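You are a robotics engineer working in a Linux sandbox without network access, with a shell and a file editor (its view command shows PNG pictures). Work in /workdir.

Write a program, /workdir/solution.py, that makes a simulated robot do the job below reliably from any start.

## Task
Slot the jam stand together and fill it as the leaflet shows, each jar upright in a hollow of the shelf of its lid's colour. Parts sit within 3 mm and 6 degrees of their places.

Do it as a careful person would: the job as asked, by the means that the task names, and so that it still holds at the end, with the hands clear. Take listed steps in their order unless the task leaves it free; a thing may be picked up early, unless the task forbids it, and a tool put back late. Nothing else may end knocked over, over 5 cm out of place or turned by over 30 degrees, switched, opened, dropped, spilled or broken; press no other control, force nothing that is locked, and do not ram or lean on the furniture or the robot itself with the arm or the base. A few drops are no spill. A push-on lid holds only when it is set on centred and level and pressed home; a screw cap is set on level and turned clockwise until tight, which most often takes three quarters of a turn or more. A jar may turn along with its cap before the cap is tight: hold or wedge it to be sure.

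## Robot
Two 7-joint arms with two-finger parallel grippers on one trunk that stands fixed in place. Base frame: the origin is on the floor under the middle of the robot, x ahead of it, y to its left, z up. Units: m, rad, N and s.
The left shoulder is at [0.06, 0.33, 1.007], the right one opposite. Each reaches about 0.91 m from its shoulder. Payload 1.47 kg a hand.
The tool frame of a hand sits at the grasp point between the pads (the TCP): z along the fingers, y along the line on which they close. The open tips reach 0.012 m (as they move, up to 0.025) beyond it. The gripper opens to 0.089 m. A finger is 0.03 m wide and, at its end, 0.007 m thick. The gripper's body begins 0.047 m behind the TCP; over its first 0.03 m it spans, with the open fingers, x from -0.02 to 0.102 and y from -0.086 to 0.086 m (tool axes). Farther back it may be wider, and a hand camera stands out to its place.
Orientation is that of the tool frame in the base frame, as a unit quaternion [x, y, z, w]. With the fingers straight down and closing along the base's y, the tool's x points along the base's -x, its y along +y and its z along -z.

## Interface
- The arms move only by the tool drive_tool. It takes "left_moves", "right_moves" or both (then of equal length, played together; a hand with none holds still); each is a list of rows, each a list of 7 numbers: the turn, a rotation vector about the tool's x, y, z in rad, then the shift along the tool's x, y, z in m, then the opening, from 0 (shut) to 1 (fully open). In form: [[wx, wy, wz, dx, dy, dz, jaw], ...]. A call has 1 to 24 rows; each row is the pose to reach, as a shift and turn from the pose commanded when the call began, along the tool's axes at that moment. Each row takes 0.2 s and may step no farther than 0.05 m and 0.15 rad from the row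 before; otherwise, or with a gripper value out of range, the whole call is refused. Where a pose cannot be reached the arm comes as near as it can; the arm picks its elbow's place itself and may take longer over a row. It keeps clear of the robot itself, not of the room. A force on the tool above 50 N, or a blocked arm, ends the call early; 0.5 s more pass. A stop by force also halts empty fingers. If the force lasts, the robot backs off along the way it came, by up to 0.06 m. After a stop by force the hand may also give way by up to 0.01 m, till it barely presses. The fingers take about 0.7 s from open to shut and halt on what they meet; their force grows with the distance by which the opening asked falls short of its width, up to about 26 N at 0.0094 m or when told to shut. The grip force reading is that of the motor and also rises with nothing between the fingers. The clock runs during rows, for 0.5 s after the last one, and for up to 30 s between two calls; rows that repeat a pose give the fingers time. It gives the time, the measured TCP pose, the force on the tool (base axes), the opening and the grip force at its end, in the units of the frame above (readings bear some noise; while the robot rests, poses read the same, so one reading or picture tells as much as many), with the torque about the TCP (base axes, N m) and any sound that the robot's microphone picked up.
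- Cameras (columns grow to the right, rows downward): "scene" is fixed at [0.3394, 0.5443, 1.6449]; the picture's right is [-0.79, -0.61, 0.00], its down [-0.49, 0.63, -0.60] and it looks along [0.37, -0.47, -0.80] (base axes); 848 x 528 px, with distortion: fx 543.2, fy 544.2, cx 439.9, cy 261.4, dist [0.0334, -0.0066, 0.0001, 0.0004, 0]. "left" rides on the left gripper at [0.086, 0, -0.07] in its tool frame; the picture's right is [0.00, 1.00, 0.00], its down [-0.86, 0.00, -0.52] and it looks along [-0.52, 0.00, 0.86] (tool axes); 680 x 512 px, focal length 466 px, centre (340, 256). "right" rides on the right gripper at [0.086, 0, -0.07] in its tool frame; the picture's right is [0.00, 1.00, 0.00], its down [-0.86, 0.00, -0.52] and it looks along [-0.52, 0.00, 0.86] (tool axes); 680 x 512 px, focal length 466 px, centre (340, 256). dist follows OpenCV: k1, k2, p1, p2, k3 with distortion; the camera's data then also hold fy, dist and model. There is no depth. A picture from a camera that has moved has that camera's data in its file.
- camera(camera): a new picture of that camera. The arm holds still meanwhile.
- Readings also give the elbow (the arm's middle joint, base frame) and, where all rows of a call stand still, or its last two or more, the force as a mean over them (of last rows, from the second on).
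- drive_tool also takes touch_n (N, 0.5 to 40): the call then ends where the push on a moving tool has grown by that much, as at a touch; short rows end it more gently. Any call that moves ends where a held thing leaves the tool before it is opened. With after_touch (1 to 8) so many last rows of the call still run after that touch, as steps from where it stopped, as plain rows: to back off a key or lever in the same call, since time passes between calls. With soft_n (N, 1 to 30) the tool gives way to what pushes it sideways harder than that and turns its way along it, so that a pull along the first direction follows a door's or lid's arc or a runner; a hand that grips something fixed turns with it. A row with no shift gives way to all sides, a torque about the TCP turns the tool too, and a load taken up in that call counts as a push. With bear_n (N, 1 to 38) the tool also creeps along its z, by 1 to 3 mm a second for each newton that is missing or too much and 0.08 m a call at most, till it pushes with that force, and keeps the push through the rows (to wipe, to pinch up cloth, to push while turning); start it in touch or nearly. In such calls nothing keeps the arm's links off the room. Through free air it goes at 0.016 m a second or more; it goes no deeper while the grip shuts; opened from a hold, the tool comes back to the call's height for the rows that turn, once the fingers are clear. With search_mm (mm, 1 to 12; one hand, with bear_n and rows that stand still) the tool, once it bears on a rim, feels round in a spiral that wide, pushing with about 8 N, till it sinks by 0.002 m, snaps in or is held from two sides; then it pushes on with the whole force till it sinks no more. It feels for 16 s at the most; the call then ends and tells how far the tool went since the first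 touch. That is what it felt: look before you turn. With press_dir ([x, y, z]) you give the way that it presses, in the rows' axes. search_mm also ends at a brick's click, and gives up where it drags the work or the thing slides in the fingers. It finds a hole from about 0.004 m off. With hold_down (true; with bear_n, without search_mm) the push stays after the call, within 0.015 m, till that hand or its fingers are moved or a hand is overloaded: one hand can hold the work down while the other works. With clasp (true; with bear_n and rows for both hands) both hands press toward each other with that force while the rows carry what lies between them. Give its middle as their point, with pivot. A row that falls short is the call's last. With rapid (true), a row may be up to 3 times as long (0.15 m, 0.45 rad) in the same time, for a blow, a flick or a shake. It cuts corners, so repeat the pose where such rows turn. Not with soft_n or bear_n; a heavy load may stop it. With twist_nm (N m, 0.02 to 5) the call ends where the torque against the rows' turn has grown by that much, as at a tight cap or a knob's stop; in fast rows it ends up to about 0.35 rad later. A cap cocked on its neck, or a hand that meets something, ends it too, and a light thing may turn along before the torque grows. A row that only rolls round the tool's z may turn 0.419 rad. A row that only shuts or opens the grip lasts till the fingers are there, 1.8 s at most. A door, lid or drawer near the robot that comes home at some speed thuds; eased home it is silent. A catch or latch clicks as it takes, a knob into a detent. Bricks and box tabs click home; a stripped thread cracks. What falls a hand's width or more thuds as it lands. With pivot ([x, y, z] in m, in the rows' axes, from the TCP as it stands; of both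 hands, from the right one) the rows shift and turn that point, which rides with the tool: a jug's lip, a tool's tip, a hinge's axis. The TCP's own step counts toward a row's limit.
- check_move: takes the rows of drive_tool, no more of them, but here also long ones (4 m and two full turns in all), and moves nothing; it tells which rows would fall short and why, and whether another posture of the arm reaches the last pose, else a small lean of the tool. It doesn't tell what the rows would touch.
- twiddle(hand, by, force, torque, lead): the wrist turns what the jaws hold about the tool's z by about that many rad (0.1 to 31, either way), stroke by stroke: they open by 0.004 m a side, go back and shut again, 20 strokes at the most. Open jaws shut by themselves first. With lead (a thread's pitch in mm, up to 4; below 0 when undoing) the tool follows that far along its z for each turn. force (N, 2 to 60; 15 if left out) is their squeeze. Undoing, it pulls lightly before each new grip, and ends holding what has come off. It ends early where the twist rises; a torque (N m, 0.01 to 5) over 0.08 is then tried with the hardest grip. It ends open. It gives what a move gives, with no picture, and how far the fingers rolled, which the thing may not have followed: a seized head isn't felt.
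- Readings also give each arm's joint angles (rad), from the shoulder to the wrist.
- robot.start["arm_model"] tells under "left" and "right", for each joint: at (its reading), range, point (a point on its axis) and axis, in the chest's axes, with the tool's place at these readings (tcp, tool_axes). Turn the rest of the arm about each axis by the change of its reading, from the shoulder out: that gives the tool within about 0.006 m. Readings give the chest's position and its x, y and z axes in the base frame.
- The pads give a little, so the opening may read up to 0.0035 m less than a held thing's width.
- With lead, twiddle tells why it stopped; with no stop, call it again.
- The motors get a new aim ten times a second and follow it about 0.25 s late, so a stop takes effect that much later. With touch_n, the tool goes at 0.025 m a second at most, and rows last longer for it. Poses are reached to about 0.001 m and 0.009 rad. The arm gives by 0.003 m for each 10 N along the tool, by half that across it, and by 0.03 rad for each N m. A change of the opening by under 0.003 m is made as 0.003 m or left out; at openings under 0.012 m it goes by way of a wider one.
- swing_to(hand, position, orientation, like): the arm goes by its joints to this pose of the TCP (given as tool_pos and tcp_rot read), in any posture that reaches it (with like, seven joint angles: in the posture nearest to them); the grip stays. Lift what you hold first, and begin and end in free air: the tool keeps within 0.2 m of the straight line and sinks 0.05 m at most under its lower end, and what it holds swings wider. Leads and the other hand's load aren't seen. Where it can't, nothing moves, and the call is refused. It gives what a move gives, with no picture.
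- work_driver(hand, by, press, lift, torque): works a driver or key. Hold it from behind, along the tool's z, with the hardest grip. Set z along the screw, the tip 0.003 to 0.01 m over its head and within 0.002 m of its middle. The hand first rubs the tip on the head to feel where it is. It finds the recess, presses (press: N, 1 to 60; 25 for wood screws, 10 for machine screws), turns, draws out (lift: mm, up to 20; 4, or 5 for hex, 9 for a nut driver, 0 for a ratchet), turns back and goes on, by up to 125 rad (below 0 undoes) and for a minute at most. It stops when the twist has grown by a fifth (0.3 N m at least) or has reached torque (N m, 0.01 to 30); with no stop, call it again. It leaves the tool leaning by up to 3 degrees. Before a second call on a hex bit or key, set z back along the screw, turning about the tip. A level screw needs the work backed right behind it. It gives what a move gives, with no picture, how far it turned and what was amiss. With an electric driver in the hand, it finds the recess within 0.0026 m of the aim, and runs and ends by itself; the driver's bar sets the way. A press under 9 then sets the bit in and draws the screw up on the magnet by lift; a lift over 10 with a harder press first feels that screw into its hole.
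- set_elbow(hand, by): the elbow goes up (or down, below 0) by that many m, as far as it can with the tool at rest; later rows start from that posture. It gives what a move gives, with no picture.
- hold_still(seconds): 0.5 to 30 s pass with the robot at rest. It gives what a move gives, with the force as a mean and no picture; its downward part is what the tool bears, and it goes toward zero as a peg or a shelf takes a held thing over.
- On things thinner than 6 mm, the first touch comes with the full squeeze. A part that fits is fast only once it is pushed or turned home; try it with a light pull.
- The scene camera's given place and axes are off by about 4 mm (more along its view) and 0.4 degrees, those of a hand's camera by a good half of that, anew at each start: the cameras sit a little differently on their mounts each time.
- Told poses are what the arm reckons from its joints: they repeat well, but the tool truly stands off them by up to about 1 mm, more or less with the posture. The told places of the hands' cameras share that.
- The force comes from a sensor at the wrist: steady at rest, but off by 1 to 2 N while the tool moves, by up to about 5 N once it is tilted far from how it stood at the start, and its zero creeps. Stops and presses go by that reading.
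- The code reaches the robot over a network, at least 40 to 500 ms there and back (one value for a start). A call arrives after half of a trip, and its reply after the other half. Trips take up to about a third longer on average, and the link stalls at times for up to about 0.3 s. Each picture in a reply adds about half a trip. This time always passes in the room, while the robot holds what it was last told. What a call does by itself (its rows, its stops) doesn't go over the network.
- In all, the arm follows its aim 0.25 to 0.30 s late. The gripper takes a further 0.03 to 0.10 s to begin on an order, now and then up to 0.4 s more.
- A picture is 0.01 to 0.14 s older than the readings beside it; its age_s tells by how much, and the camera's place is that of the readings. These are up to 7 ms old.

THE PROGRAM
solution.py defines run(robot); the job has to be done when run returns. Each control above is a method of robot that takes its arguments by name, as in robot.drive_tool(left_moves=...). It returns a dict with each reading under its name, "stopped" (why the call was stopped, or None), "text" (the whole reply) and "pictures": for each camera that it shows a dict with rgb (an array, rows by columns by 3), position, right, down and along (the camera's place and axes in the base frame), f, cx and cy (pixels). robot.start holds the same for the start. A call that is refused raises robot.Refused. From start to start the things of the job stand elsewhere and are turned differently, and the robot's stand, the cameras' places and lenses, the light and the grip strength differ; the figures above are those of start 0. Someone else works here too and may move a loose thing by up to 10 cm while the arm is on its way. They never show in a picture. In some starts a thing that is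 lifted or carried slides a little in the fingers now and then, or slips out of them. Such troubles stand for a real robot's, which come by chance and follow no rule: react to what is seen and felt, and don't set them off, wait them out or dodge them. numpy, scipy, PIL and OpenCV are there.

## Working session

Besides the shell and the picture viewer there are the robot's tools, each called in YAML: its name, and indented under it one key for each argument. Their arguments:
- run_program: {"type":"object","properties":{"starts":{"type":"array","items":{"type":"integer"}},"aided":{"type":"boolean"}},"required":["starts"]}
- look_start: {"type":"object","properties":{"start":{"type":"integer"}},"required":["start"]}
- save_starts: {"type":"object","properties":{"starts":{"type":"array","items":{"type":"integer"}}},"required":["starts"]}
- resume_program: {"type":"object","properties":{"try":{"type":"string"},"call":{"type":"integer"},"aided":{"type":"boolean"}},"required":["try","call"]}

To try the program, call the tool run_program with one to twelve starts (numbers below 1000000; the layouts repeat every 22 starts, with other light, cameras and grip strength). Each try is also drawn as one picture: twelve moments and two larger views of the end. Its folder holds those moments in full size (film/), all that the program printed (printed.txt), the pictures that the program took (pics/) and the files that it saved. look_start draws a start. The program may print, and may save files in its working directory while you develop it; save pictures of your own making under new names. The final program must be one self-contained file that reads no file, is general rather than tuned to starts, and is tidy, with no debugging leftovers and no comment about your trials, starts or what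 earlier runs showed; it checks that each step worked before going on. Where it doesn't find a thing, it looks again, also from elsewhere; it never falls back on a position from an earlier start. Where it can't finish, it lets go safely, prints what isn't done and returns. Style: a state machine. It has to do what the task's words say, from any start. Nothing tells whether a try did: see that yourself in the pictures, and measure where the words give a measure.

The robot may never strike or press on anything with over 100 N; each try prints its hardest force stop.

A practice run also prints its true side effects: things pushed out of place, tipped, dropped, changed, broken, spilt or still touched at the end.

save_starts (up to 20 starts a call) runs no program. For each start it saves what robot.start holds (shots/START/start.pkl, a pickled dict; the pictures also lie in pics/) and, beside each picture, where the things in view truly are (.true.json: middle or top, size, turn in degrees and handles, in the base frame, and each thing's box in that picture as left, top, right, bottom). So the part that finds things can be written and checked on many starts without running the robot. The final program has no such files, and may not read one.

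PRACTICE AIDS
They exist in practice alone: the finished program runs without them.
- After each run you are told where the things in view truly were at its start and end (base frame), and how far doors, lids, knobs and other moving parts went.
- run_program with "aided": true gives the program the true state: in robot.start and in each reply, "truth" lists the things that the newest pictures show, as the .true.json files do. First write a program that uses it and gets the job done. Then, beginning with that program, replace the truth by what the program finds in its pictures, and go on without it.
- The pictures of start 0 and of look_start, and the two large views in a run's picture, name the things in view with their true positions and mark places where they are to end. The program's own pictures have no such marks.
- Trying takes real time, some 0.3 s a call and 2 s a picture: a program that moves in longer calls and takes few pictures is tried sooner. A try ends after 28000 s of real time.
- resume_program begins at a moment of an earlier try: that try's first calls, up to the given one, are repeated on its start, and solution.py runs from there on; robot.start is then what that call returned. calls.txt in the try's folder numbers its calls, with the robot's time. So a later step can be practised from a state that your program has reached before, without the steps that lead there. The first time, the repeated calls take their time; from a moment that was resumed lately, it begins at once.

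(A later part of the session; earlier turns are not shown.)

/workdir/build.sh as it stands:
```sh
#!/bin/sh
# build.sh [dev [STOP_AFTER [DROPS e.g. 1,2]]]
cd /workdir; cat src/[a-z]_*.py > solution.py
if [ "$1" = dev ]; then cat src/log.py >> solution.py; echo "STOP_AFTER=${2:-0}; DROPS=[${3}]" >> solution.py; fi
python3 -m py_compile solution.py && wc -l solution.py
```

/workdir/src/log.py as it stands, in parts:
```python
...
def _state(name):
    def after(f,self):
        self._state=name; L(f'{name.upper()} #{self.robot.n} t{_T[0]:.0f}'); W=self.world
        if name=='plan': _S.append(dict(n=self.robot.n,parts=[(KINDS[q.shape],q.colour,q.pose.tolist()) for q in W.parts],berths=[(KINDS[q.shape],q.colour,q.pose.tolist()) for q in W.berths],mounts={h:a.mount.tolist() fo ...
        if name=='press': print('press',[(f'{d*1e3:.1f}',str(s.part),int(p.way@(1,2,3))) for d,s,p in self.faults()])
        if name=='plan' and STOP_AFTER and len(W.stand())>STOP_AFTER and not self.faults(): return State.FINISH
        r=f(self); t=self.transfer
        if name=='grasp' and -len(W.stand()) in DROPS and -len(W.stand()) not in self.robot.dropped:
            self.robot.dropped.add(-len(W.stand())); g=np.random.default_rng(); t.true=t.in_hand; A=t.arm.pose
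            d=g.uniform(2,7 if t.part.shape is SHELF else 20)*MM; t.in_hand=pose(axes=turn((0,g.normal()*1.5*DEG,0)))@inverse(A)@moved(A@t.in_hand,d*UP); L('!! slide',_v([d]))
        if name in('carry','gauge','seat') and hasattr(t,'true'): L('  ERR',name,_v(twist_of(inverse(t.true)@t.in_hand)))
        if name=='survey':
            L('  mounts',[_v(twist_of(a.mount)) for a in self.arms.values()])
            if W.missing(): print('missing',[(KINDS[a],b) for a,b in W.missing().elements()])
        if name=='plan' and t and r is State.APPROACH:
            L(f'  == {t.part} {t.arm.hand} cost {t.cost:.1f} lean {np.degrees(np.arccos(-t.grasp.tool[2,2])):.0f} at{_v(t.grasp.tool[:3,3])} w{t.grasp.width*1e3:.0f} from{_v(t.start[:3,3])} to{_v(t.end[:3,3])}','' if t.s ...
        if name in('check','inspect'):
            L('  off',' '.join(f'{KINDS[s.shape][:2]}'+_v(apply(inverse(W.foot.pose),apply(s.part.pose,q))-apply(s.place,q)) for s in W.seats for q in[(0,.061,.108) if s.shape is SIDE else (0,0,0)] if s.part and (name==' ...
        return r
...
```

run_program:
  starts: [151,156,159,168,177,183,190,197]
  aided: true

```text
start 151: the program ran to its end; ended at 132 s after 58 calls; force stops 0; side effects: none; picture: runs/050_start151/film.png
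truly, at the start (base frame, m): slate foot middle [0.549, -0.158, 0.76], turned -179.0 degrees; stepped side middle [0.617, 0.08, 0.815], turned -101.0 degrees; stepped side middle [0.608, 0.035, 0.815], turned -101.0 degrees; red jar shelf middle [0.648, 0.245, 0.768], turned -11.0 degrees; red jam jar middle [0.506, -0.337, 0.776], turned -96.0 degrees; red jam jar middle [0.548, -0.458, 0.776], turned -136.0 degrees; red jam jar middle [0.607, -0.406, 0.776], turned -176.0 degrees; orange jar shelf middle [0.664, 0.331, 0.768], turned -11.0 degrees; orange jam jar middle [0.5, -0.395, 0.776], turned -56.0 degrees; orange jam jar middle [0.56, -0.343, 0.776], turned -96.0 degrees; orange jam jar middle [0.602, -0.463, 0.776], turned -136.0 degrees; purple jar shelf middle [0.631, 0.158, 0.768], turned -11.0 degrees; purple jam jar middle [0.494, -0.453, 0.776], turned -16.0 degrees; purple jam jar middle [0.554, -0.4, 0.776], turned -56.0 degrees; purple jam jar middle [0.613, -0.348, 0.776], turned -96.0 degrees; rimmed jar board middle [0.554, -0.4, 0.756], turned -96.0 degrees
truly, at the end (base frame, m): slate foot middle [0.549, -0.158, 0.76], turned -179.0 degrees; stepped side middle [0.452, -0.159, 0.817], turned -179.0 degrees; stepped side middle [0.608, 0.035, 0.815], turned -101.0 degrees; red jar shelf middle [0.648, 0.245, 0.768], turned -11.0 degrees; red jam jar middle [0.506, -0.337, 0.776], turned -96.0 degrees; red jam jar middle [0.607, -0.406, 0.776], turned -176.0 degrees; orange jar shelf middle [0.664, 0.331, 0.768], turned -11.0 degrees; orange jam jar middle [0.5, -0.395, 0.776], turned -56.0 degrees; orange jam jar middle [0.56, -0.343, 0.776], turned -96.0 degrees; purple jar shelf middle [0.631, 0.158, 0.768], turned -11.0 degrees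; purple jam jar middle [0.494, -0.453, 0.776], turned -16.0 degrees; purple jam jar middle [0.554, -0.4, 0.776], turned -56.0 degrees; purple jam jar middle [0.613, -0.348, 0.776], turned -96.0 degrees; rimmed jar board middle [0.554, -0.4, 0.756], turned -96.0 degrees; leaflet middle [0.855, -0.124, 0.883], turned -99.0 degrees; ribbed parts board middle [0.638, 0.196, 0.759], turned -101.0 degrees
Traceback (most recent call last):
  File "solution.py", line 2276, in run
    j.run(); [j.robot.camera(camera=c) for c in ('scene',)]
    ~~~~~^^
  File "solution.py", line 1718, in run
    state = getattr(self, state.name.lower())()
  File "solution.py", line 2214, in g
    return after(f,self,*a,**k)
  File "solution.py", line 2262, in after
    L('  off',' '.join(f'{KINDS[s.shape][:2]}'+_v(apply(inverse(W.foot.pose),apply(s.part.pose,q))-apply(s.place,q)) for s in W.seats for q in[(0,.061,.108) if s.shape is SIDE else (0,0,0)] if s.part and (name=='inspect' or s.part is t.part)))
              ~~~~~~~~^^^^^^^^^^^^^^^^^^^^^^^^^^^^^^^^^^^^^^^^^^^^^^^^^^^^^^^^^^^^^^^^^^^^^^^^^^^^^^^^^^^^^^^^^^^^^^^^^^^^^^^^^^^^^^^^^^^^^^^^^^^^^^^^^^^^^^^^^^^^^^^^^^^^^^^^^^^^^^^^^^^^^^^^^^^^^^^^^^^^^^^^^^^^^^^^^^^^^^^^^^^^^^^^^^^^^^^^^^^^
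  File "solution.py", line 2262, in <genexpr>
    L('  off',' '.join(f'{KINDS[s.shape][:2]}'+_v(apply(inverse(W.foot.pose),apply(s.part.pose,q))-apply(s.place,q)) for s in W.seats for q in[(0,.061,.108) if s.shape is SIDE else (0,0,0)] if s.part and (name=='inspect' or s.part is t.part)))
                                                                                                                                                                                                                                          ^^^^^^
AttributeError: 'NoneType' object has no attribute 'part'
#58 t 131.0 MB 505

start 156: the program ran to its end; ended at 147 s after 77 calls; force stops 0; side effects: none; picture: runs/050_start156/film.png
truly, at the start (base frame, m): slate foot middle [0.404, -0.063, 0.76], turned -81.0 degrees; stepped side middle [0.342, 0.152, 0.815], turned -92.0 degrees; stepped side middle [0.34, 0.107, 0.815], turned -92.0 degrees; red jar shelf middle [0.347, 0.32, 0.768], turned -2.0 degrees; red jam jar middle [0.287, -0.256, 0.776], turned -89.0 degrees; red jam jar middle [0.343, -0.371, 0.776], turned -129.0 degrees; red jam jar middle [0.396, -0.312, 0.776], turned -169.0 degrees; orange jar shelf middle [0.349, 0.408, 0.768], turned -2.0 degrees; orange jam jar middle [0.288, -0.314, 0.776], turned -49.0 degrees; orange jam jar middle [0.341, -0.255, 0.776], turned -89.0 degrees; orange jam jar middle [0.397, -0.37, 0.776], turned -129.0 degrees; purple jar shelf middle [0.344, 0.232, 0.768], turned -2.0 degrees; purple jam jar middle [0.289, -0.372, 0.776], turned -9.0 degrees; purple jam jar middle [0.342, -0.313, 0.776], turned -49.0 degrees; purple jam jar middle [0.395, -0.254, 0.776], turned -89.0 degrees; rimmed jar board middle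 [0.342, -0.313, 0.756], turned -89.0 degrees
truly, at the end (base frame, m): slate foot middle [0.404, -0.063, 0.76], turned -81.0 degrees; stepped side middle [0.342, 0.152, 0.815], turned -92.0 degrees; stepped side middle [0.39, 0.032, 0.817], turned -82.0 degrees; red jar shelf middle [0.347, 0.32, 0.768], turned -2.0 degrees; red jam jar middle [0.287, -0.256, 0.776], turned -89.0 degrees; red jam jar middle [0.343, -0.371, 0.776], turned -129.0 degrees; red jam jar middle [0.396, -0.312, 0.776], turned -169.0 degrees; orange jar shelf middle [0.349, 0.408, 0.768], turned -2.0 degrees; orange jam jar middle [0.288, -0.314, 0.776], turned -49.0 degrees; orange jam jar middle [0.341, -0.255, 0.776], turned -89.0 degrees; orange jam jar middle [0.397, -0.37, 0.776], turned -129.0 degrees; purple jar shelf middle [0.344, 0.232, 0.768], turned -2.0 degrees; purple jam jar middle [0.289, -0.372, 0.776], turned -9.0 degrees; purple jam jar middle [0.342, -0.313, 0.776], turned -49.0 degrees; purple jam jar middle [0.395, -0.254, 0.776], turned -89.0 degrees; leaflet middle [0.649, 0.005, 0.883], turned -89.0 degrees
#55 CARRY: the side has slid in the fingers
Traceback (most recent call last):
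  File "solution.py", line 2276, in run
    j.run(); [j.robot.camera(camera=c) for c in ('scene',)]
    ~~~~~^^
  File "solution.py", line 1718, in run
    state = getattr(self, state.name.lower())()
  File "solution.py", line 2214, in g
    return after(f,self,*a,**k)
  File "solution.py", line 2262, in after
    L('  off',' '.join(f'{KINDS[s.shape][:2]}'+_v(apply(inverse(W.foot.pose),apply(s.part.pose,q))-apply(s.place,q)) for s in W.seats for q in[(0,.061,.108) if s.shape is SIDE else (0,0,0)] if s.part and (name=='inspect' or s.part is t.part)))
              ~~~~~~~~^^^^^^^^^^^^^^^^^^^^^^^^^^^^^^^^^^^^^^^^^^^^^^^^^^^^^^^^^^^^^^^^^^^^^^^^^^^^^^^^^^^^^^^^^^^^^^^^^^^^^^^^^^^^^^^^^^^^^^^^^^^^^^^^^^^^^^^^^^^^^^^^^^^^^^^^^^^^^^^^^^^^^^^^^^^^^^^^^^^^^^^^^^^^^^^^^^^^^^^^^^^^^^^^^^^^^^^^^^^^
  File "solution.py", line 2262, in <genexpr>
    L('  off',' '.join(f'{KINDS[s.shape][:2]}'+_v(apply(inverse(W.foot.pose),apply(s.part.pose,q))-apply(s.place,q)) for s in W.seats for q in[(0,.061,.108) if s.shape is SIDE else (0,0,0)] if s.part and (name=='inspect' or s.part is t.part)))
                                                                                                                                                                                                                                          ^^^^^^
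AttributeError: 'NoneType' object has no attribute 'part'
#77 t 146.3 MB 507

start 159: the program ran to its end; ended at 129 s after 62 calls; force stops 0; side effects: none; picture: runs/050_start159/film.png
truly, at the start (base frame, m): slate foot middle [0.656, -0.126, 0.76], turned 166.0 degrees; stepped side middle [0.709, 0.089, 0.815], turned -94.0 degrees; stepped side middle [0.706, 0.044, 0.815], turned -94.0 degrees; red jar shelf middle [0.72, 0.257, 0.768], turned -4.0 degrees; red jam jar middle [0.596, -0.315, 0.776], turned -92.0 degrees; red jam jar middle [0.647, -0.433, 0.776], turned -132.0 degrees; red jam jar middle [0.702, -0.376, 0.776], turned -172.0 degrees; orange jar shelf middle [0.726, 0.344, 0.768], turned -4.0 degrees; orange jam jar middle [0.594, -0.373, 0.776], turned -52.0 degrees; orange jam jar middle [0.65, -0.317, 0.776], turned -92.0 degrees; orange jam jar middle [0.701, -0.434, 0.776], turned -132.0 degrees; purple jar shelf middle [0.714, 0.169, 0.768], turned -4.0 degrees; purple jam jar middle [0.593, -0.431, 0.776], turned -12.0 degrees; purple jam jar middle [0.648, -0.375, 0.776], turned -52.0 degrees; purple jam jar middle [0.704, -0.318, 0.776], turned -92.0 degrees; rimmed jar board middle [0.648, -0.375, 0.756], turned -92.0 degrees
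truly, at the end (base frame, m): slate foot middle [0.656, -0.126, 0.76], turned 166.0 degrees; stepped side middle [0.709, 0.089, 0.815], turned -94.0 degrees; stepped side middle [0.749, -0.149, 0.817], turned 166.0 degrees; red jar shelf middle [0.72, 0.257, 0.768], turned -4.0 degrees; red jam jar middle [0.596, -0.315, 0.776], turned -92.0 degrees; red jam jar middle [0.702, -0.376, 0.776], turned -172.0 degrees; orange jar shelf middle [0.726, 0.344, 0.768], turned -4.0 degrees; orange jam jar middle [0.65, -0.317, 0.776], turned -92.0 degrees; orange jam jar middle [0.701, -0.434, 0.776], turned -132.0 degrees; purple jar shelf middle [0.714, 0.169, 0.768], turned -4.0 degrees; purple jam jar middle [0.648, -0.375, 0.776], turned -52.0 degrees; purple jam jar middle [0.704, -0.318, 0.776], turned -92.0 degrees; leaflet middle [0.957, -0.074, 0.883], turned -92.0 degrees; rimmed jar board middle [0.648, -0.375, 0.756], turned -92.0 degrees; coffee cup middle [0.973, -0.364, 0.784], turned -1.0 degrees; ribbed parts board middle [0.717, 0.207, 0.759], turned -94.0 degrees
Traceback (most recent call last):
  File "solution.py", line 2276, in run
    j.run(); [j.robot.camera(camera=c) for c in ('scene',)]
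    ~~~~~^^
  File "solution.py", line 1718, in run
    state = getattr(self, state.name.lower())()
  File "solution.py", line 2214, in g
    return after(f,self,*a,**k)
  File "solution.py", line 2262, in after
    L('  off',' '.join(f'{KINDS[s.shape][:2]}'+_v(apply(inverse(W.foot.pose),apply(s.part.pose,q))-apply(s.place,q)) for s in W.seats for q in[(0,.061,.108) if s.shape is SIDE else (0,0,0)] if s.part and (name=='inspect' or s.part is t.part)))
              ~~~~~~~~^^^^^^^^^^^^^^^^^^^^^^^^^^^^^^^^^^^^^^^^^^^^^^^^^^^^^^^^^^^^^^^^^^^^^^^^^^^^^^^^^^^^^^^^^^^^^^^^^^^^^^^^^^^^^^^^^^^^^^^^^^^^^^^^^^^^^^^^^^^^^^^^^^^^^^^^^^^^^^^^^^^^^^^^^^^^^^^^^^^^^^^^^^^^^^^^^^^^^^^^^^^^^^^^^^^^^^^^^^^^
  File "solution.py", line 2262, in <genexpr>
    L('  off',' '.join(f'{KINDS[s.shape][:2]}'+_v(apply(inverse(W.foot.pose),apply(s.part.pose,q))-apply(s.place,q)) for s in W.seats for q in[(0,.061,.108) if s.shape is SIDE else (0,0,0)] if s.part and (name=='inspect' or s.part is t.part)))
                                                                                                                                                                                                                                          ^^^^^^
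AttributeError: 'NoneType' object has no attribute 'part'
#62 t 128.0 MB 506

start 168: the program ran to its end; ended at 112 s after 62 calls; force stops 0; side effects: none; picture: runs/050_start168/film.png
truly, at the start (base frame, m): slate foot middle [0.604, -0.141, 0.76], turned -100.0 degrees; stepped side middle [0.597, 0.105, 0.815], turned -98.0 degrees; stepped side middle [0.591, 0.061, 0.815], turned -98.0 degrees; red jar shelf middle [0.621, 0.272, 0.768], turned -8.0 degrees; red jam jar middle [0.461, -0.307, 0.776], turned -99.0 degrees; red jam jar middle [0.495, -0.43, 0.776], turned -139.0 degrees; red jam jar middle [0.558, -0.381, 0.776], turned -179.0 degrees; orange jar shelf middle [0.634, 0.359, 0.768], turned -8.0 degrees; orange jam jar middle [0.451, -0.364, 0.776], turned -59.0 degrees; orange jam jar middle [0.514, -0.316, 0.776], turned -99.0 degrees; orange jam jar middle [0.548, -0.439, 0.776], turned -139.0 degrees; purple jar shelf middle [0.608, 0.184, 0.768], turned -8.0 degrees; purple jam jar middle [0.442, -0.421, 0.776], turned -19.0 degrees; purple jam jar middle [0.505, -0.373, 0.776], turned -59.0 degrees; purple jam jar middle [0.567, -0.324, 0.776], turned -99.0 degrees; rimmed jar board middle [0.505, -0.373, 0.756], turned -99.0 degrees
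truly, at the end (base frame, m): slate foot middle [0.604, -0.141, 0.76], turned -100.0 degrees; stepped side middle [0.587, -0.236, 0.817], turned -100.0 degrees; red jar shelf middle [0.621, 0.272, 0.768], turned -8.0 degrees; red jam jar middle [0.461, -0.307, 0.776], turned -99.0 degrees; red jam jar middle [0.495, -0.43, 0.776], turned -139.0 degrees; red jam jar middle [0.558, -0.381, 0.776], turned -179.0 degrees; orange jar shelf middle [0.634, 0.359, 0.768], turned -8.0 degrees; orange jam jar middle [0.451, -0.364, 0.776], turned -59.0 degrees; orange jam jar middle [0.514, -0.316, 0.776], turned -99.0 degrees; orange jam jar middle [0.548, -0.439, 0.776], turned -139.0 degrees; purple jar shelf middle [0.608, 0.184, 0.768], turned -8.0 degrees; purple jam jar middle [0.442, -0.421, 0.776], turned -19.0 degrees; purple jam jar middle [0.505, -0.373, 0.776], turned -59.0 degrees; purple jam jar middle [0.567, -0.324, 0.776], turned -99.0 degrees; rimmed jar board middle [0.505, -0.373, 0.756], turned -99.0 degrees; leaflet middle [0.839, -0.105, 0.883], turned -96.0 degrees
Traceback (most recent call last):
  File "solution.py", line 2276, in run
    j.run(); [j.robot.camera(camera=c) for c in ('scene',)]
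    ~~~~~^^
  File "solution.py", line 1718, in run
    state = getattr(self, state.name.lower())()
  File "solution.py", line 2214, in g
    return after(f,self,*a,**k)
  File "solution.py", line 2262, in after
    L('  off',' '.join(f'{KINDS[s.shape][:2]}'+_v(apply(inverse(W.foot.pose),apply(s.part.pose,q))-apply(s.place,q)) for s in W.seats for q in[(0,.061,.108) if s.shape is SIDE else (0,0,0)] if s.part and (name=='inspect' or s.part is t.part)))
              ~~~~~~~~^^^^^^^^^^^^^^^^^^^^^^^^^^^^^^^^^^^^^^^^^^^^^^^^^^^^^^^^^^^^^^^^^^^^^^^^^^^^^^^^^^^^^^^^^^^^^^^^^^^^^^^^^^^^^^^^^^^^^^^^^^^^^^^^^^^^^^^^^^^^^^^^^^^^^^^^^^^^^^^^^^^^^^^^^^^^^^^^^^^^^^^^^^^^^^^^^^^^^^^^^^^^^^^^^^^^^^^^^^^^
  File "solution.py", line 2262, in <genexpr>
    L('  off',' '.join(f'{KINDS[s.shape][:2]}'+_v(apply(inverse(W.foot.pose),apply(s.part.pose,q))-apply(s.place,q)) for s in W.seats for q in[(0,.061,.108) if s.shape is SIDE else (0,0,0)] if s.part and (name=='inspect' or s.part is t.part)))
                                                                                                                                                                                                                                          ^^^^^^
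AttributeError: 'NoneType' object has no attribute 'part'
#62 t 111.4 MB 507

start 177: the program ran to its end; ended at 123 s after 62 calls; force stops 0; side effects: none; picture: runs/050_start177/film.png
truly, at the start (base frame, m): slate foot middle [0.494, -0.031, 0.76], turned -173.0 degrees; stepped side middle [0.42, 0.192, 0.815], turned -79.0 degrees; stepped side middle [0.428, 0.148, 0.815], turned -79.0 degrees; red jar shelf middle [0.389, 0.358, 0.768], turned 11.0 degrees; red jam jar middle [0.461, -0.227, 0.776], turned -72.0 degrees; red jam jar middle [0.549, -0.321, 0.776], turned -112.0 degrees; red jam jar middle [0.582, -0.249, 0.776], turned -152.0 degrees; orange jar shelf middle [0.373, 0.444, 0.768], turned 11.0 degrees; orange jam jar middle [0.479, -0.282, 0.776], turned -32.0 degrees; orange jam jar middle [0.512, -0.21, 0.776], turned -72.0 degrees; orange jam jar middle [0.6, -0.304, 0.776], turned -112.0 degrees; purple jar shelf middle [0.405, 0.271, 0.768], turned 11.0 degrees; purple jam jar middle [0.497, -0.338, 0.776], turned 8.0 degrees; purple jam jar middle [0.53, -0.266, 0.776], turned -32.0 degrees; purple jam jar middle [0.563, -0.193, 0.776], turned -72.0 degrees; rimmed jar board middle [0.53, -0.266, 0.756], turned -72.0 degrees
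truly, at the end (base frame, m): slate foot middle [0.494, -0.031, 0.76], turned -173.0 degrees; stepped side middle [0.399, -0.041, 0.817], turned -174.0 degrees; stepped side middle [0.428, 0.148, 0.815], turned -79.0 degrees; red jar shelf middle [0.389, 0.358, 0.768], turned 11.0 degrees; red jam jar middle [0.461, -0.227, 0.776], turned -72.0 degrees; red jam jar middle [0.549, -0.321, 0.776], turned -112.0 degrees; red jam jar middle [0.582, -0.249, 0.776], turned -152.0 degrees; orange jar shelf middle [0.373, 0.444, 0.768], turned 11.0 degrees; orange jam jar middle [0.479, -0.282, 0.776], turned -32.0 degrees; orange jam jar middle [0.512, -0.21, 0.776], turned -72.0 degrees; orange jam jar middle [0.6, -0.304, 0.776], turned -112.0 degrees; purple jar shelf middle [0.405, 0.271, 0.768], turned 11.0 degrees; purple jam jar middle [0.497, -0.338, 0.776], turned 8.0 degrees; purple jam jar middle [0.53, -0.266, 0.776], turned -32.0 degrees; purple jam jar middle [0.563, -0.193, 0.776], turned -72.0 degrees; rimmed jar board middle [0.53, -0.266, 0.756], turned -72.0 degrees
Traceback (most recent call last):
  File "solution.py", line 2276, in run
    j.run(); [j.robot.camera(camera=c) for c in ('scene',)]
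    ~~~~~^^
  File "solution.py", line 1718, in run
    state = getattr(self, state.name.lower())()
  File "solution.py", line 2214, in g
    return after(f,self,*a,**k)
  File "solution.py", line 2262, in after
    L('  off',' '.join(f'{KINDS[s.shape][:2]}'+_v(apply(inverse(W.foot.pose),apply(s.part.pose,q))-apply(s.place,q)) for s in W.seats for q in[(0,.061,.108) if s.shape is SIDE else (0,0,0)] if s.part and (name=='inspect' or s.part is t.part)))
              ~~~~~~~~^^^^^^^^^^^^^^^^^^^^^^^^^^^^^^^^^^^^^^^^^^^^^^^^^^^^^^^^^^^^^^^^^^^^^^^^^^^^^^^^^^^^^^^^^^^^^^^^^^^^^^^^^^^^^^^^^^^^^^^^^^^^^^^^^^^^^^^^^^^^^^^^^^^^^^^^^^^^^^^^^^^^^^^^^^^^^^^^^^^^^^^^^^^^^^^^^^^^^^^^^^^^^^^^^^^^^^^^^^^^
  File "solution.py", line 2262, in <genexpr>
    L('  off',' '.join(f'{KINDS[s.shape][:2]}'+_v(apply(inverse(W.foot.pose),apply(s.part.pose,q))-apply(s.place,q)) for s in W.seats for q in[(0,.061,.108) if s.shape is SIDE else (0,0,0)] if s.part and (name=='inspect' or s.part is t.part)))
                                                                                                                                                                                                                                          ^^^^^^
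AttributeError: 'NoneType' object has no attribute 'part'
#62 t 122.5 MB 502

start 183: the program ran to its end; ended at 122 s after 61 calls; force stops 0; side effects: none; picture: runs/050_start183/film.png
truly, at the start (base frame, m): slate foot middle [0.609, 0.018, 0.76], turned -78.0 degrees; stepped side middle [0.563, 0.256, 0.815], turned -88.0 degrees; stepped side middle [0.565, 0.211, 0.815], turned -88.0 degrees; red jar shelf middle [0.556, 0.423, 0.768], turned 2.0 degrees; red jam jar middle [0.572, -0.167, 0.776], turned -77.0 degrees; red jam jar middle [0.652, -0.267, 0.776], turned -117.0 degrees; red jam jar middle [0.691, -0.198, 0.776], turned -157.0 degrees; orange jar shelf middle [0.553, 0.511, 0.768], turned 2.0 degrees; orange jam jar middle [0.586, -0.223, 0.776], turned -37.0 degrees; orange jam jar middle [0.625, -0.155, 0.776], turned -77.0 degrees; orange jam jar middle [0.704, -0.255, 0.776], turned -117.0 degrees; purple jar shelf middle [0.56, 0.336, 0.768], turned 2.0 degrees; purple jam jar middle [0.599, -0.28, 0.776], turned 3.0 degrees; purple jam jar middle [0.638, -0.211, 0.776], turned -37.0 degrees; purple jam jar middle [0.678, -0.142, 0.776], turned -77.0 degrees; rimmed jar board middle [0.638, -0.211, 0.756], turned -77.0 degrees
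truly, at the end (base frame, m): slate foot middle [0.609, 0.018, 0.76], turned -78.0 degrees; stepped side middle [0.563, 0.256, 0.815], turned -88.0 degrees; stepped side middle [0.629, -0.076, 0.817], turned -79.0 degrees; red jar shelf middle [0.556, 0.423, 0.768], turned 2.0 degrees; red jam jar middle [0.572, -0.167, 0.776], turned -77.0 degrees; red jam jar middle [0.652, -0.267, 0.776], turned -117.0 degrees; red jam jar middle [0.691, -0.198, 0.776], turned -157.0 degrees; orange jar shelf middle [0.553, 0.511, 0.768], turned 2.0 degrees; orange jam jar middle [0.586, -0.223, 0.776], turned -37.0 degrees; orange jam jar middle [0.625, -0.155, 0.776], turned -77.0 degrees; orange jam jar middle [0.704, -0.255, 0.776], turned -117.0 degrees; purple jar shelf middle [0.56, 0.335, 0.768], turned 2.0 degrees; purple jam jar middle [0.599, -0.28, 0.776], turned 3.0 degrees; purple jam jar middle [0.638, -0.211, 0.776], turned -37.0 degrees; purple jam jar middle [0.678, -0.142, 0.776], turned -77.0 degrees; rimmed jar board middle [0.638, -0.211, 0.756], turned -77.0 degrees
Traceback (most recent call last):
  File "solution.py", line 2276, in run
    j.run(); [j.robot.camera(camera=c) for c in ('scene',)]
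    ~~~~~^^
  File "solution.py", line 1718, in run
    state = getattr(self, state.name.lower())()
  File "solution.py", line 2214, in g
    return after(f,self,*a,**k)
  File "solution.py", line 2262, in after
    L('  off',' '.join(f'{KINDS[s.shape][:2]}'+_v(apply(inverse(W.foot.pose),apply(s.part.pose,q))-apply(s.place,q)) for s in W.seats for q in[(0,.061,.108) if s.shape is SIDE else (0,0,0)] if s.part and (name=='inspect' or s.part is t.part)))
              ~~~~~~~~^^^^^^^^^^^^^^^^^^^^^^^^^^^^^^^^^^^^^^^^^^^^^^^^^^^^^^^^^^^^^^^^^^^^^^^^^^^^^^^^^^^^^^^^^^^^^^^^^^^^^^^^^^^^^^^^^^^^^^^^^^^^^^^^^^^^^^^^^^^^^^^^^^^^^^^^^^^^^^^^^^^^^^^^^^^^^^^^^^^^^^^^^^^^^^^^^^^^^^^^^^^^^^^^^^^^^^^^^^^^
  File "solution.py", line 2262, in <genexpr>
    L('  off',' '.join(f'{KINDS[s.shape][:2]}'+_v(apply(inverse(W.foot.pose),apply(s.part.pose,q))-apply(s.place,q)) for s in W.seats for q in[(0,.061,.108) if s.shape is SIDE else (0,0,0)] if s.part and (name=='inspect' or s.part is t.part)))
                                                                                                                                                                                                                                          ^^^^^^
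AttributeError: 'NoneType' object has no attribute 'part'
#61 t 121.3 MB 506

start 190: the program ran to its end; ended at 118 s after 62 calls; force stops 0; side effects: none; picture: runs/050_start190/film.png
truly, at the start (base frame, m): slate foot middle [0.604, -0.141, 0.76], turned -100.0 degrees; stepped side middle [0.597, 0.105, 0.815], turned -98.0 degrees; stepped side middle [0.591, 0.061, 0.815], turned -98.0 degrees; red jar shelf middle [0.621, 0.272, 0.768], turned -8.0 degrees; red jam jar middle [0.461, -0.307, 0.776], turned -99.0 degrees; red jam jar middle [0.495, -0.43, 0.776], turned -139.0 degrees; red jam jar middle [0.558, -0.381, 0.776], turned -179.0 degrees; orange jar shelf middle [0.634, 0.359, 0.768], turned -8.0 degrees; orange jam jar middle [0.451, -0.364, 0.776], turned -59.0 degrees; orange jam jar middle [0.514, -0.316, 0.776], turned -99.0 degrees; orange jam jar middle [0.548, -0.439, 0.776], turned -139.0 degrees; purple jar shelf middle [0.608, 0.184, 0.768], turned -8.0 degrees; purple jam jar middle [0.442, -0.421, 0.776], turned -19.0 degrees; purple jam jar middle [0.505, -0.373, 0.776], turned -59.0 degrees; purple jam jar middle [0.567, -0.324, 0.776], turned -99.0 degrees; rimmed jar board middle [0.505, -0.373, 0.756], turned -99.0 degrees
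truly, at the end (base frame, m): slate foot middle [0.604, -0.141, 0.76], turned -100.0 degrees; stepped side middle [0.597, 0.105, 0.815], turned -98.0 degrees; stepped side middle [0.587, -0.235, 0.817], turned -100.0 degrees; red jar shelf middle [0.621, 0.272, 0.768], turned -8.0 degrees; red jam jar middle [0.461, -0.307, 0.776], turned -99.0 degrees; red jam jar middle [0.495, -0.43, 0.776], turned -139.0 degrees; red jam jar middle [0.558, -0.381, 0.776], turned -179.0 degrees; orange jar shelf middle [0.634, 0.359, 0.768], turned -8.0 degrees; orange jam jar middle [0.451, -0.364, 0.776], turned -59.0 degrees; orange jam jar middle [0.514, -0.316, 0.776], turned -99.0 degrees; orange jam jar middle [0.548, -0.439, 0.776], turned -139.0 degrees; purple jar shelf middle [0.608, 0.184, 0.768], turned -8.0 degrees; purple jam jar middle [0.442, -0.421, 0.776], turned -19.0 degrees; purple jam jar middle [0.505, -0.373, 0.776], turned -59.0 degrees; purple jam jar middle [0.567, -0.324, 0.776], turned -99.0 degrees; rimmed jar board middle [0.505, -0.373, 0.756], turned -99.0 degrees
Traceback (most recent call last):
  File "solution.py", line 2276, in run
    j.run(); [j.robot.camera(camera=c) for c in ('scene',)]
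    ~~~~~^^
  File "solution.py", line 1718, in run
    state = getattr(self, state.name.lower())()
  File "solution.py", line 2214, in g
    return after(f,self,*a,**k)
  File "solution.py", line 2262, in after
    L('  off',' '.join(f'{KINDS[s.shape][:2]}'+_v(apply(inverse(W.foot.pose),apply(s.part.pose,q))-apply(s.place,q)) for s in W.seats for q in[(0,.061,.108) if s.shape is SIDE else (0,0,0)] if s.part and (name=='inspect' or s.part is t.part)))
              ~~~~~~~~^^^^^^^^^^^^^^^^^^^^^^^^^^^^^^^^^^^^^^^^^^^^^^^^^^^^^^^^^^^^^^^^^^^^^^^^^^^^^^^^^^^^^^^^^^^^^^^^^^^^^^^^^^^^^^^^^^^^^^^^^^^^^^^^^^^^^^^^^^^^^^^^^^^^^^^^^^^^^^^^^^^^^^^^^^^^^^^^^^^^^^^^^^^^^^^^^^^^^^^^^^^^^^^^^^^^^^^^^^^^
  File "solution.py", line 2262, in <genexpr>
    L('  off',' '.join(f'{KINDS[s.shape][:2]}'+_v(apply(inverse(W.foot.pose),apply(s.part.pose,q))-apply(s.place,q)) for s in W.seats for q in[(0,.061,.108) if s.shape is SIDE else (0,0,0)] if s.part and (name=='inspect' or s.part is t.part)))
                                                                                                                                                                                                                                          ^^^^^^
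AttributeError: 'NoneType' object has no attribute 'part'
#62 t 117.7 MB 506

start 197: the program ran to its end; ended at 129 s after 60 calls; force stops 0; side effects: none; picture: runs/050_start197/film.png
truly, at the start (base frame, m): slate foot middle [0.631, -0.149, 0.76], turned -95.0 degrees; stepped side middle [0.705, 0.056, 0.815], turned -90.0 degrees; stepped side middle [0.704, 0.011, 0.815], turned -90.0 degrees; red jar shelf middle [0.706, 0.224, 0.768], turned 0.0 degrees; red jam jar middle [0.575, -0.326, 0.776], turned -98.0 degrees; red jam jar middle [0.613, -0.448, 0.776], turned -138.0 degrees; red jam jar middle [0.674, -0.398, 0.776], turned -178.0 degrees; orange jar shelf middle [0.707, 0.312, 0.768], turned 0.0 degrees; orange jam jar middle [0.567, -0.383, 0.776], turned -58.0 degrees; orange jam jar middle [0.628, -0.333, 0.776], turned -98.0 degrees; orange jam jar middle [0.666, -0.455, 0.776], turned -138.0 degrees; purple jar shelf middle [0.706, 0.136, 0.768], turned 0.0 degrees; purple jam jar middle [0.559, -0.44, 0.776], turned -18.0 degrees; purple jam jar middle [0.62, -0.39, 0.776], turned -58.0 degrees; purple jam jar middle [0.682, -0.34, 0.776], turned -98.0 degrees; ribbed parts board middle [0.706, 0.174, 0.759], turned -90.0 degrees
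truly, at the end (base frame, m): slate foot middle [0.631, -0.149, 0.76], turned -95.0 degrees; stepped side middle [0.705, 0.056, 0.815], turned -90.0 degrees; stepped side middle [0.622, -0.245, 0.817], turned -94.0 degrees; red jar shelf middle [0.706, 0.224, 0.768], turned 0.0 degrees; red jam jar middle [0.575, -0.326, 0.776], turned -98.0 degrees; red jam jar middle [0.613, -0.448, 0.776], turned -138.0 degrees; red jam jar middle [0.674, -0.398, 0.776], turned -178.0 degrees; orange jar shelf middle [0.707, 0.312, 0.768], turned 0.0 degrees; orange jam jar middle [0.567, -0.383, 0.776], turned -58.0 degrees; orange jam jar middle [0.628, -0.333, 0.776], turned -98.0 degrees; orange jam jar middle [0.666, -0.455, 0.776], turned -138.0 degrees; purple jar shelf middle [0.706, 0.136, 0.768], turned 0.0 degrees; purple jam jar middle [0.559, -0.44, 0.776], turned -18.0 degrees; purple jam jar middle [0.62, -0.39, 0.776], turned -58.0 degrees; purple jam jar middle [0.682, -0.34, 0.776], turned -98.0 degrees; rimmed jar board middle [0.62, -0.39, 0.756], turned -98.0 degrees
Traceback (most recent call last):
  File "solution.py", line 2276, in run
    j.run(); [j.robot.camera(camera=c) for c in ('scene',)]
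    ~~~~~^^
  File "solution.py", line 1718, in run
    state = getattr(self, state.name.lower())()
  File "solution.py", line 2214, in g
    return after(f,self,*a,**k)
  File "solution.py", line 2262, in after
    L('  off',' '.join(f'{KINDS[s.shape][:2]}'+_v(apply(inverse(W.foot.pose),apply(s.part.pose,q))-apply(s.place,q)) for s in W.seats for q in[(0,.061,.108) if s.shape is SIDE else (0,0,0)] if s.part and (name=='inspect' or s.part is t.part)))
              ~~~~~~~~^^^^^^^^^^^^^^^^^^^^^^^^^^^^^^^^^^^^^^^^^^^^^^^^^^^^^^^^^^^^^^^^^^^^^^^^^^^^^^^^^^^^^^^^^^^^^^^^^^^^^^^^^^^^^^^^^^^^^^^^^^^^^^^^^^^^^^^^^^^^^^^^^^^^^^^^^^^^^^^^^^^^^^^^^^^^^^^^^^^^^^^^^^^^^^^^^^^^^^^^^^^^^^^^^^^^^^^^^^^^
  File "solution.py", line 2262, in <genexpr>
    L('  off',' '.join(f'{KINDS[s.shape][:2]}'+_v(apply(inverse(W.foot.pose),apply(s.part.pose,q))-apply(s.place,q)) for s in W.seats for q in[(0,.061,.108) if s.shape is SIDE else (0,0,0)] if s.part and (name=='inspect' or s.part is t.part)))
                                                                                                                                                                                                                                          ^^^^^^
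AttributeError: 'NoneType' object has no attribute 'part'
#60 t 128.0 MB 504
```

```bash
cd /workdir && python3 - <<'E'
s=open('src/log.py').read()
s=s.replace("        r=f(self); t=self.transfer\n","        t=self.transfer; r=f(self); t=self.transfer or t\n")
open('src/log.py','w').write(s)
E
grep -n "t=self.transfer" src/log.py; ./build.sh dev 0 7,9,11,13
```

```text
76:        t=self.transfer; r=f(self); t=self.transfer or t
2279 solution.py
```

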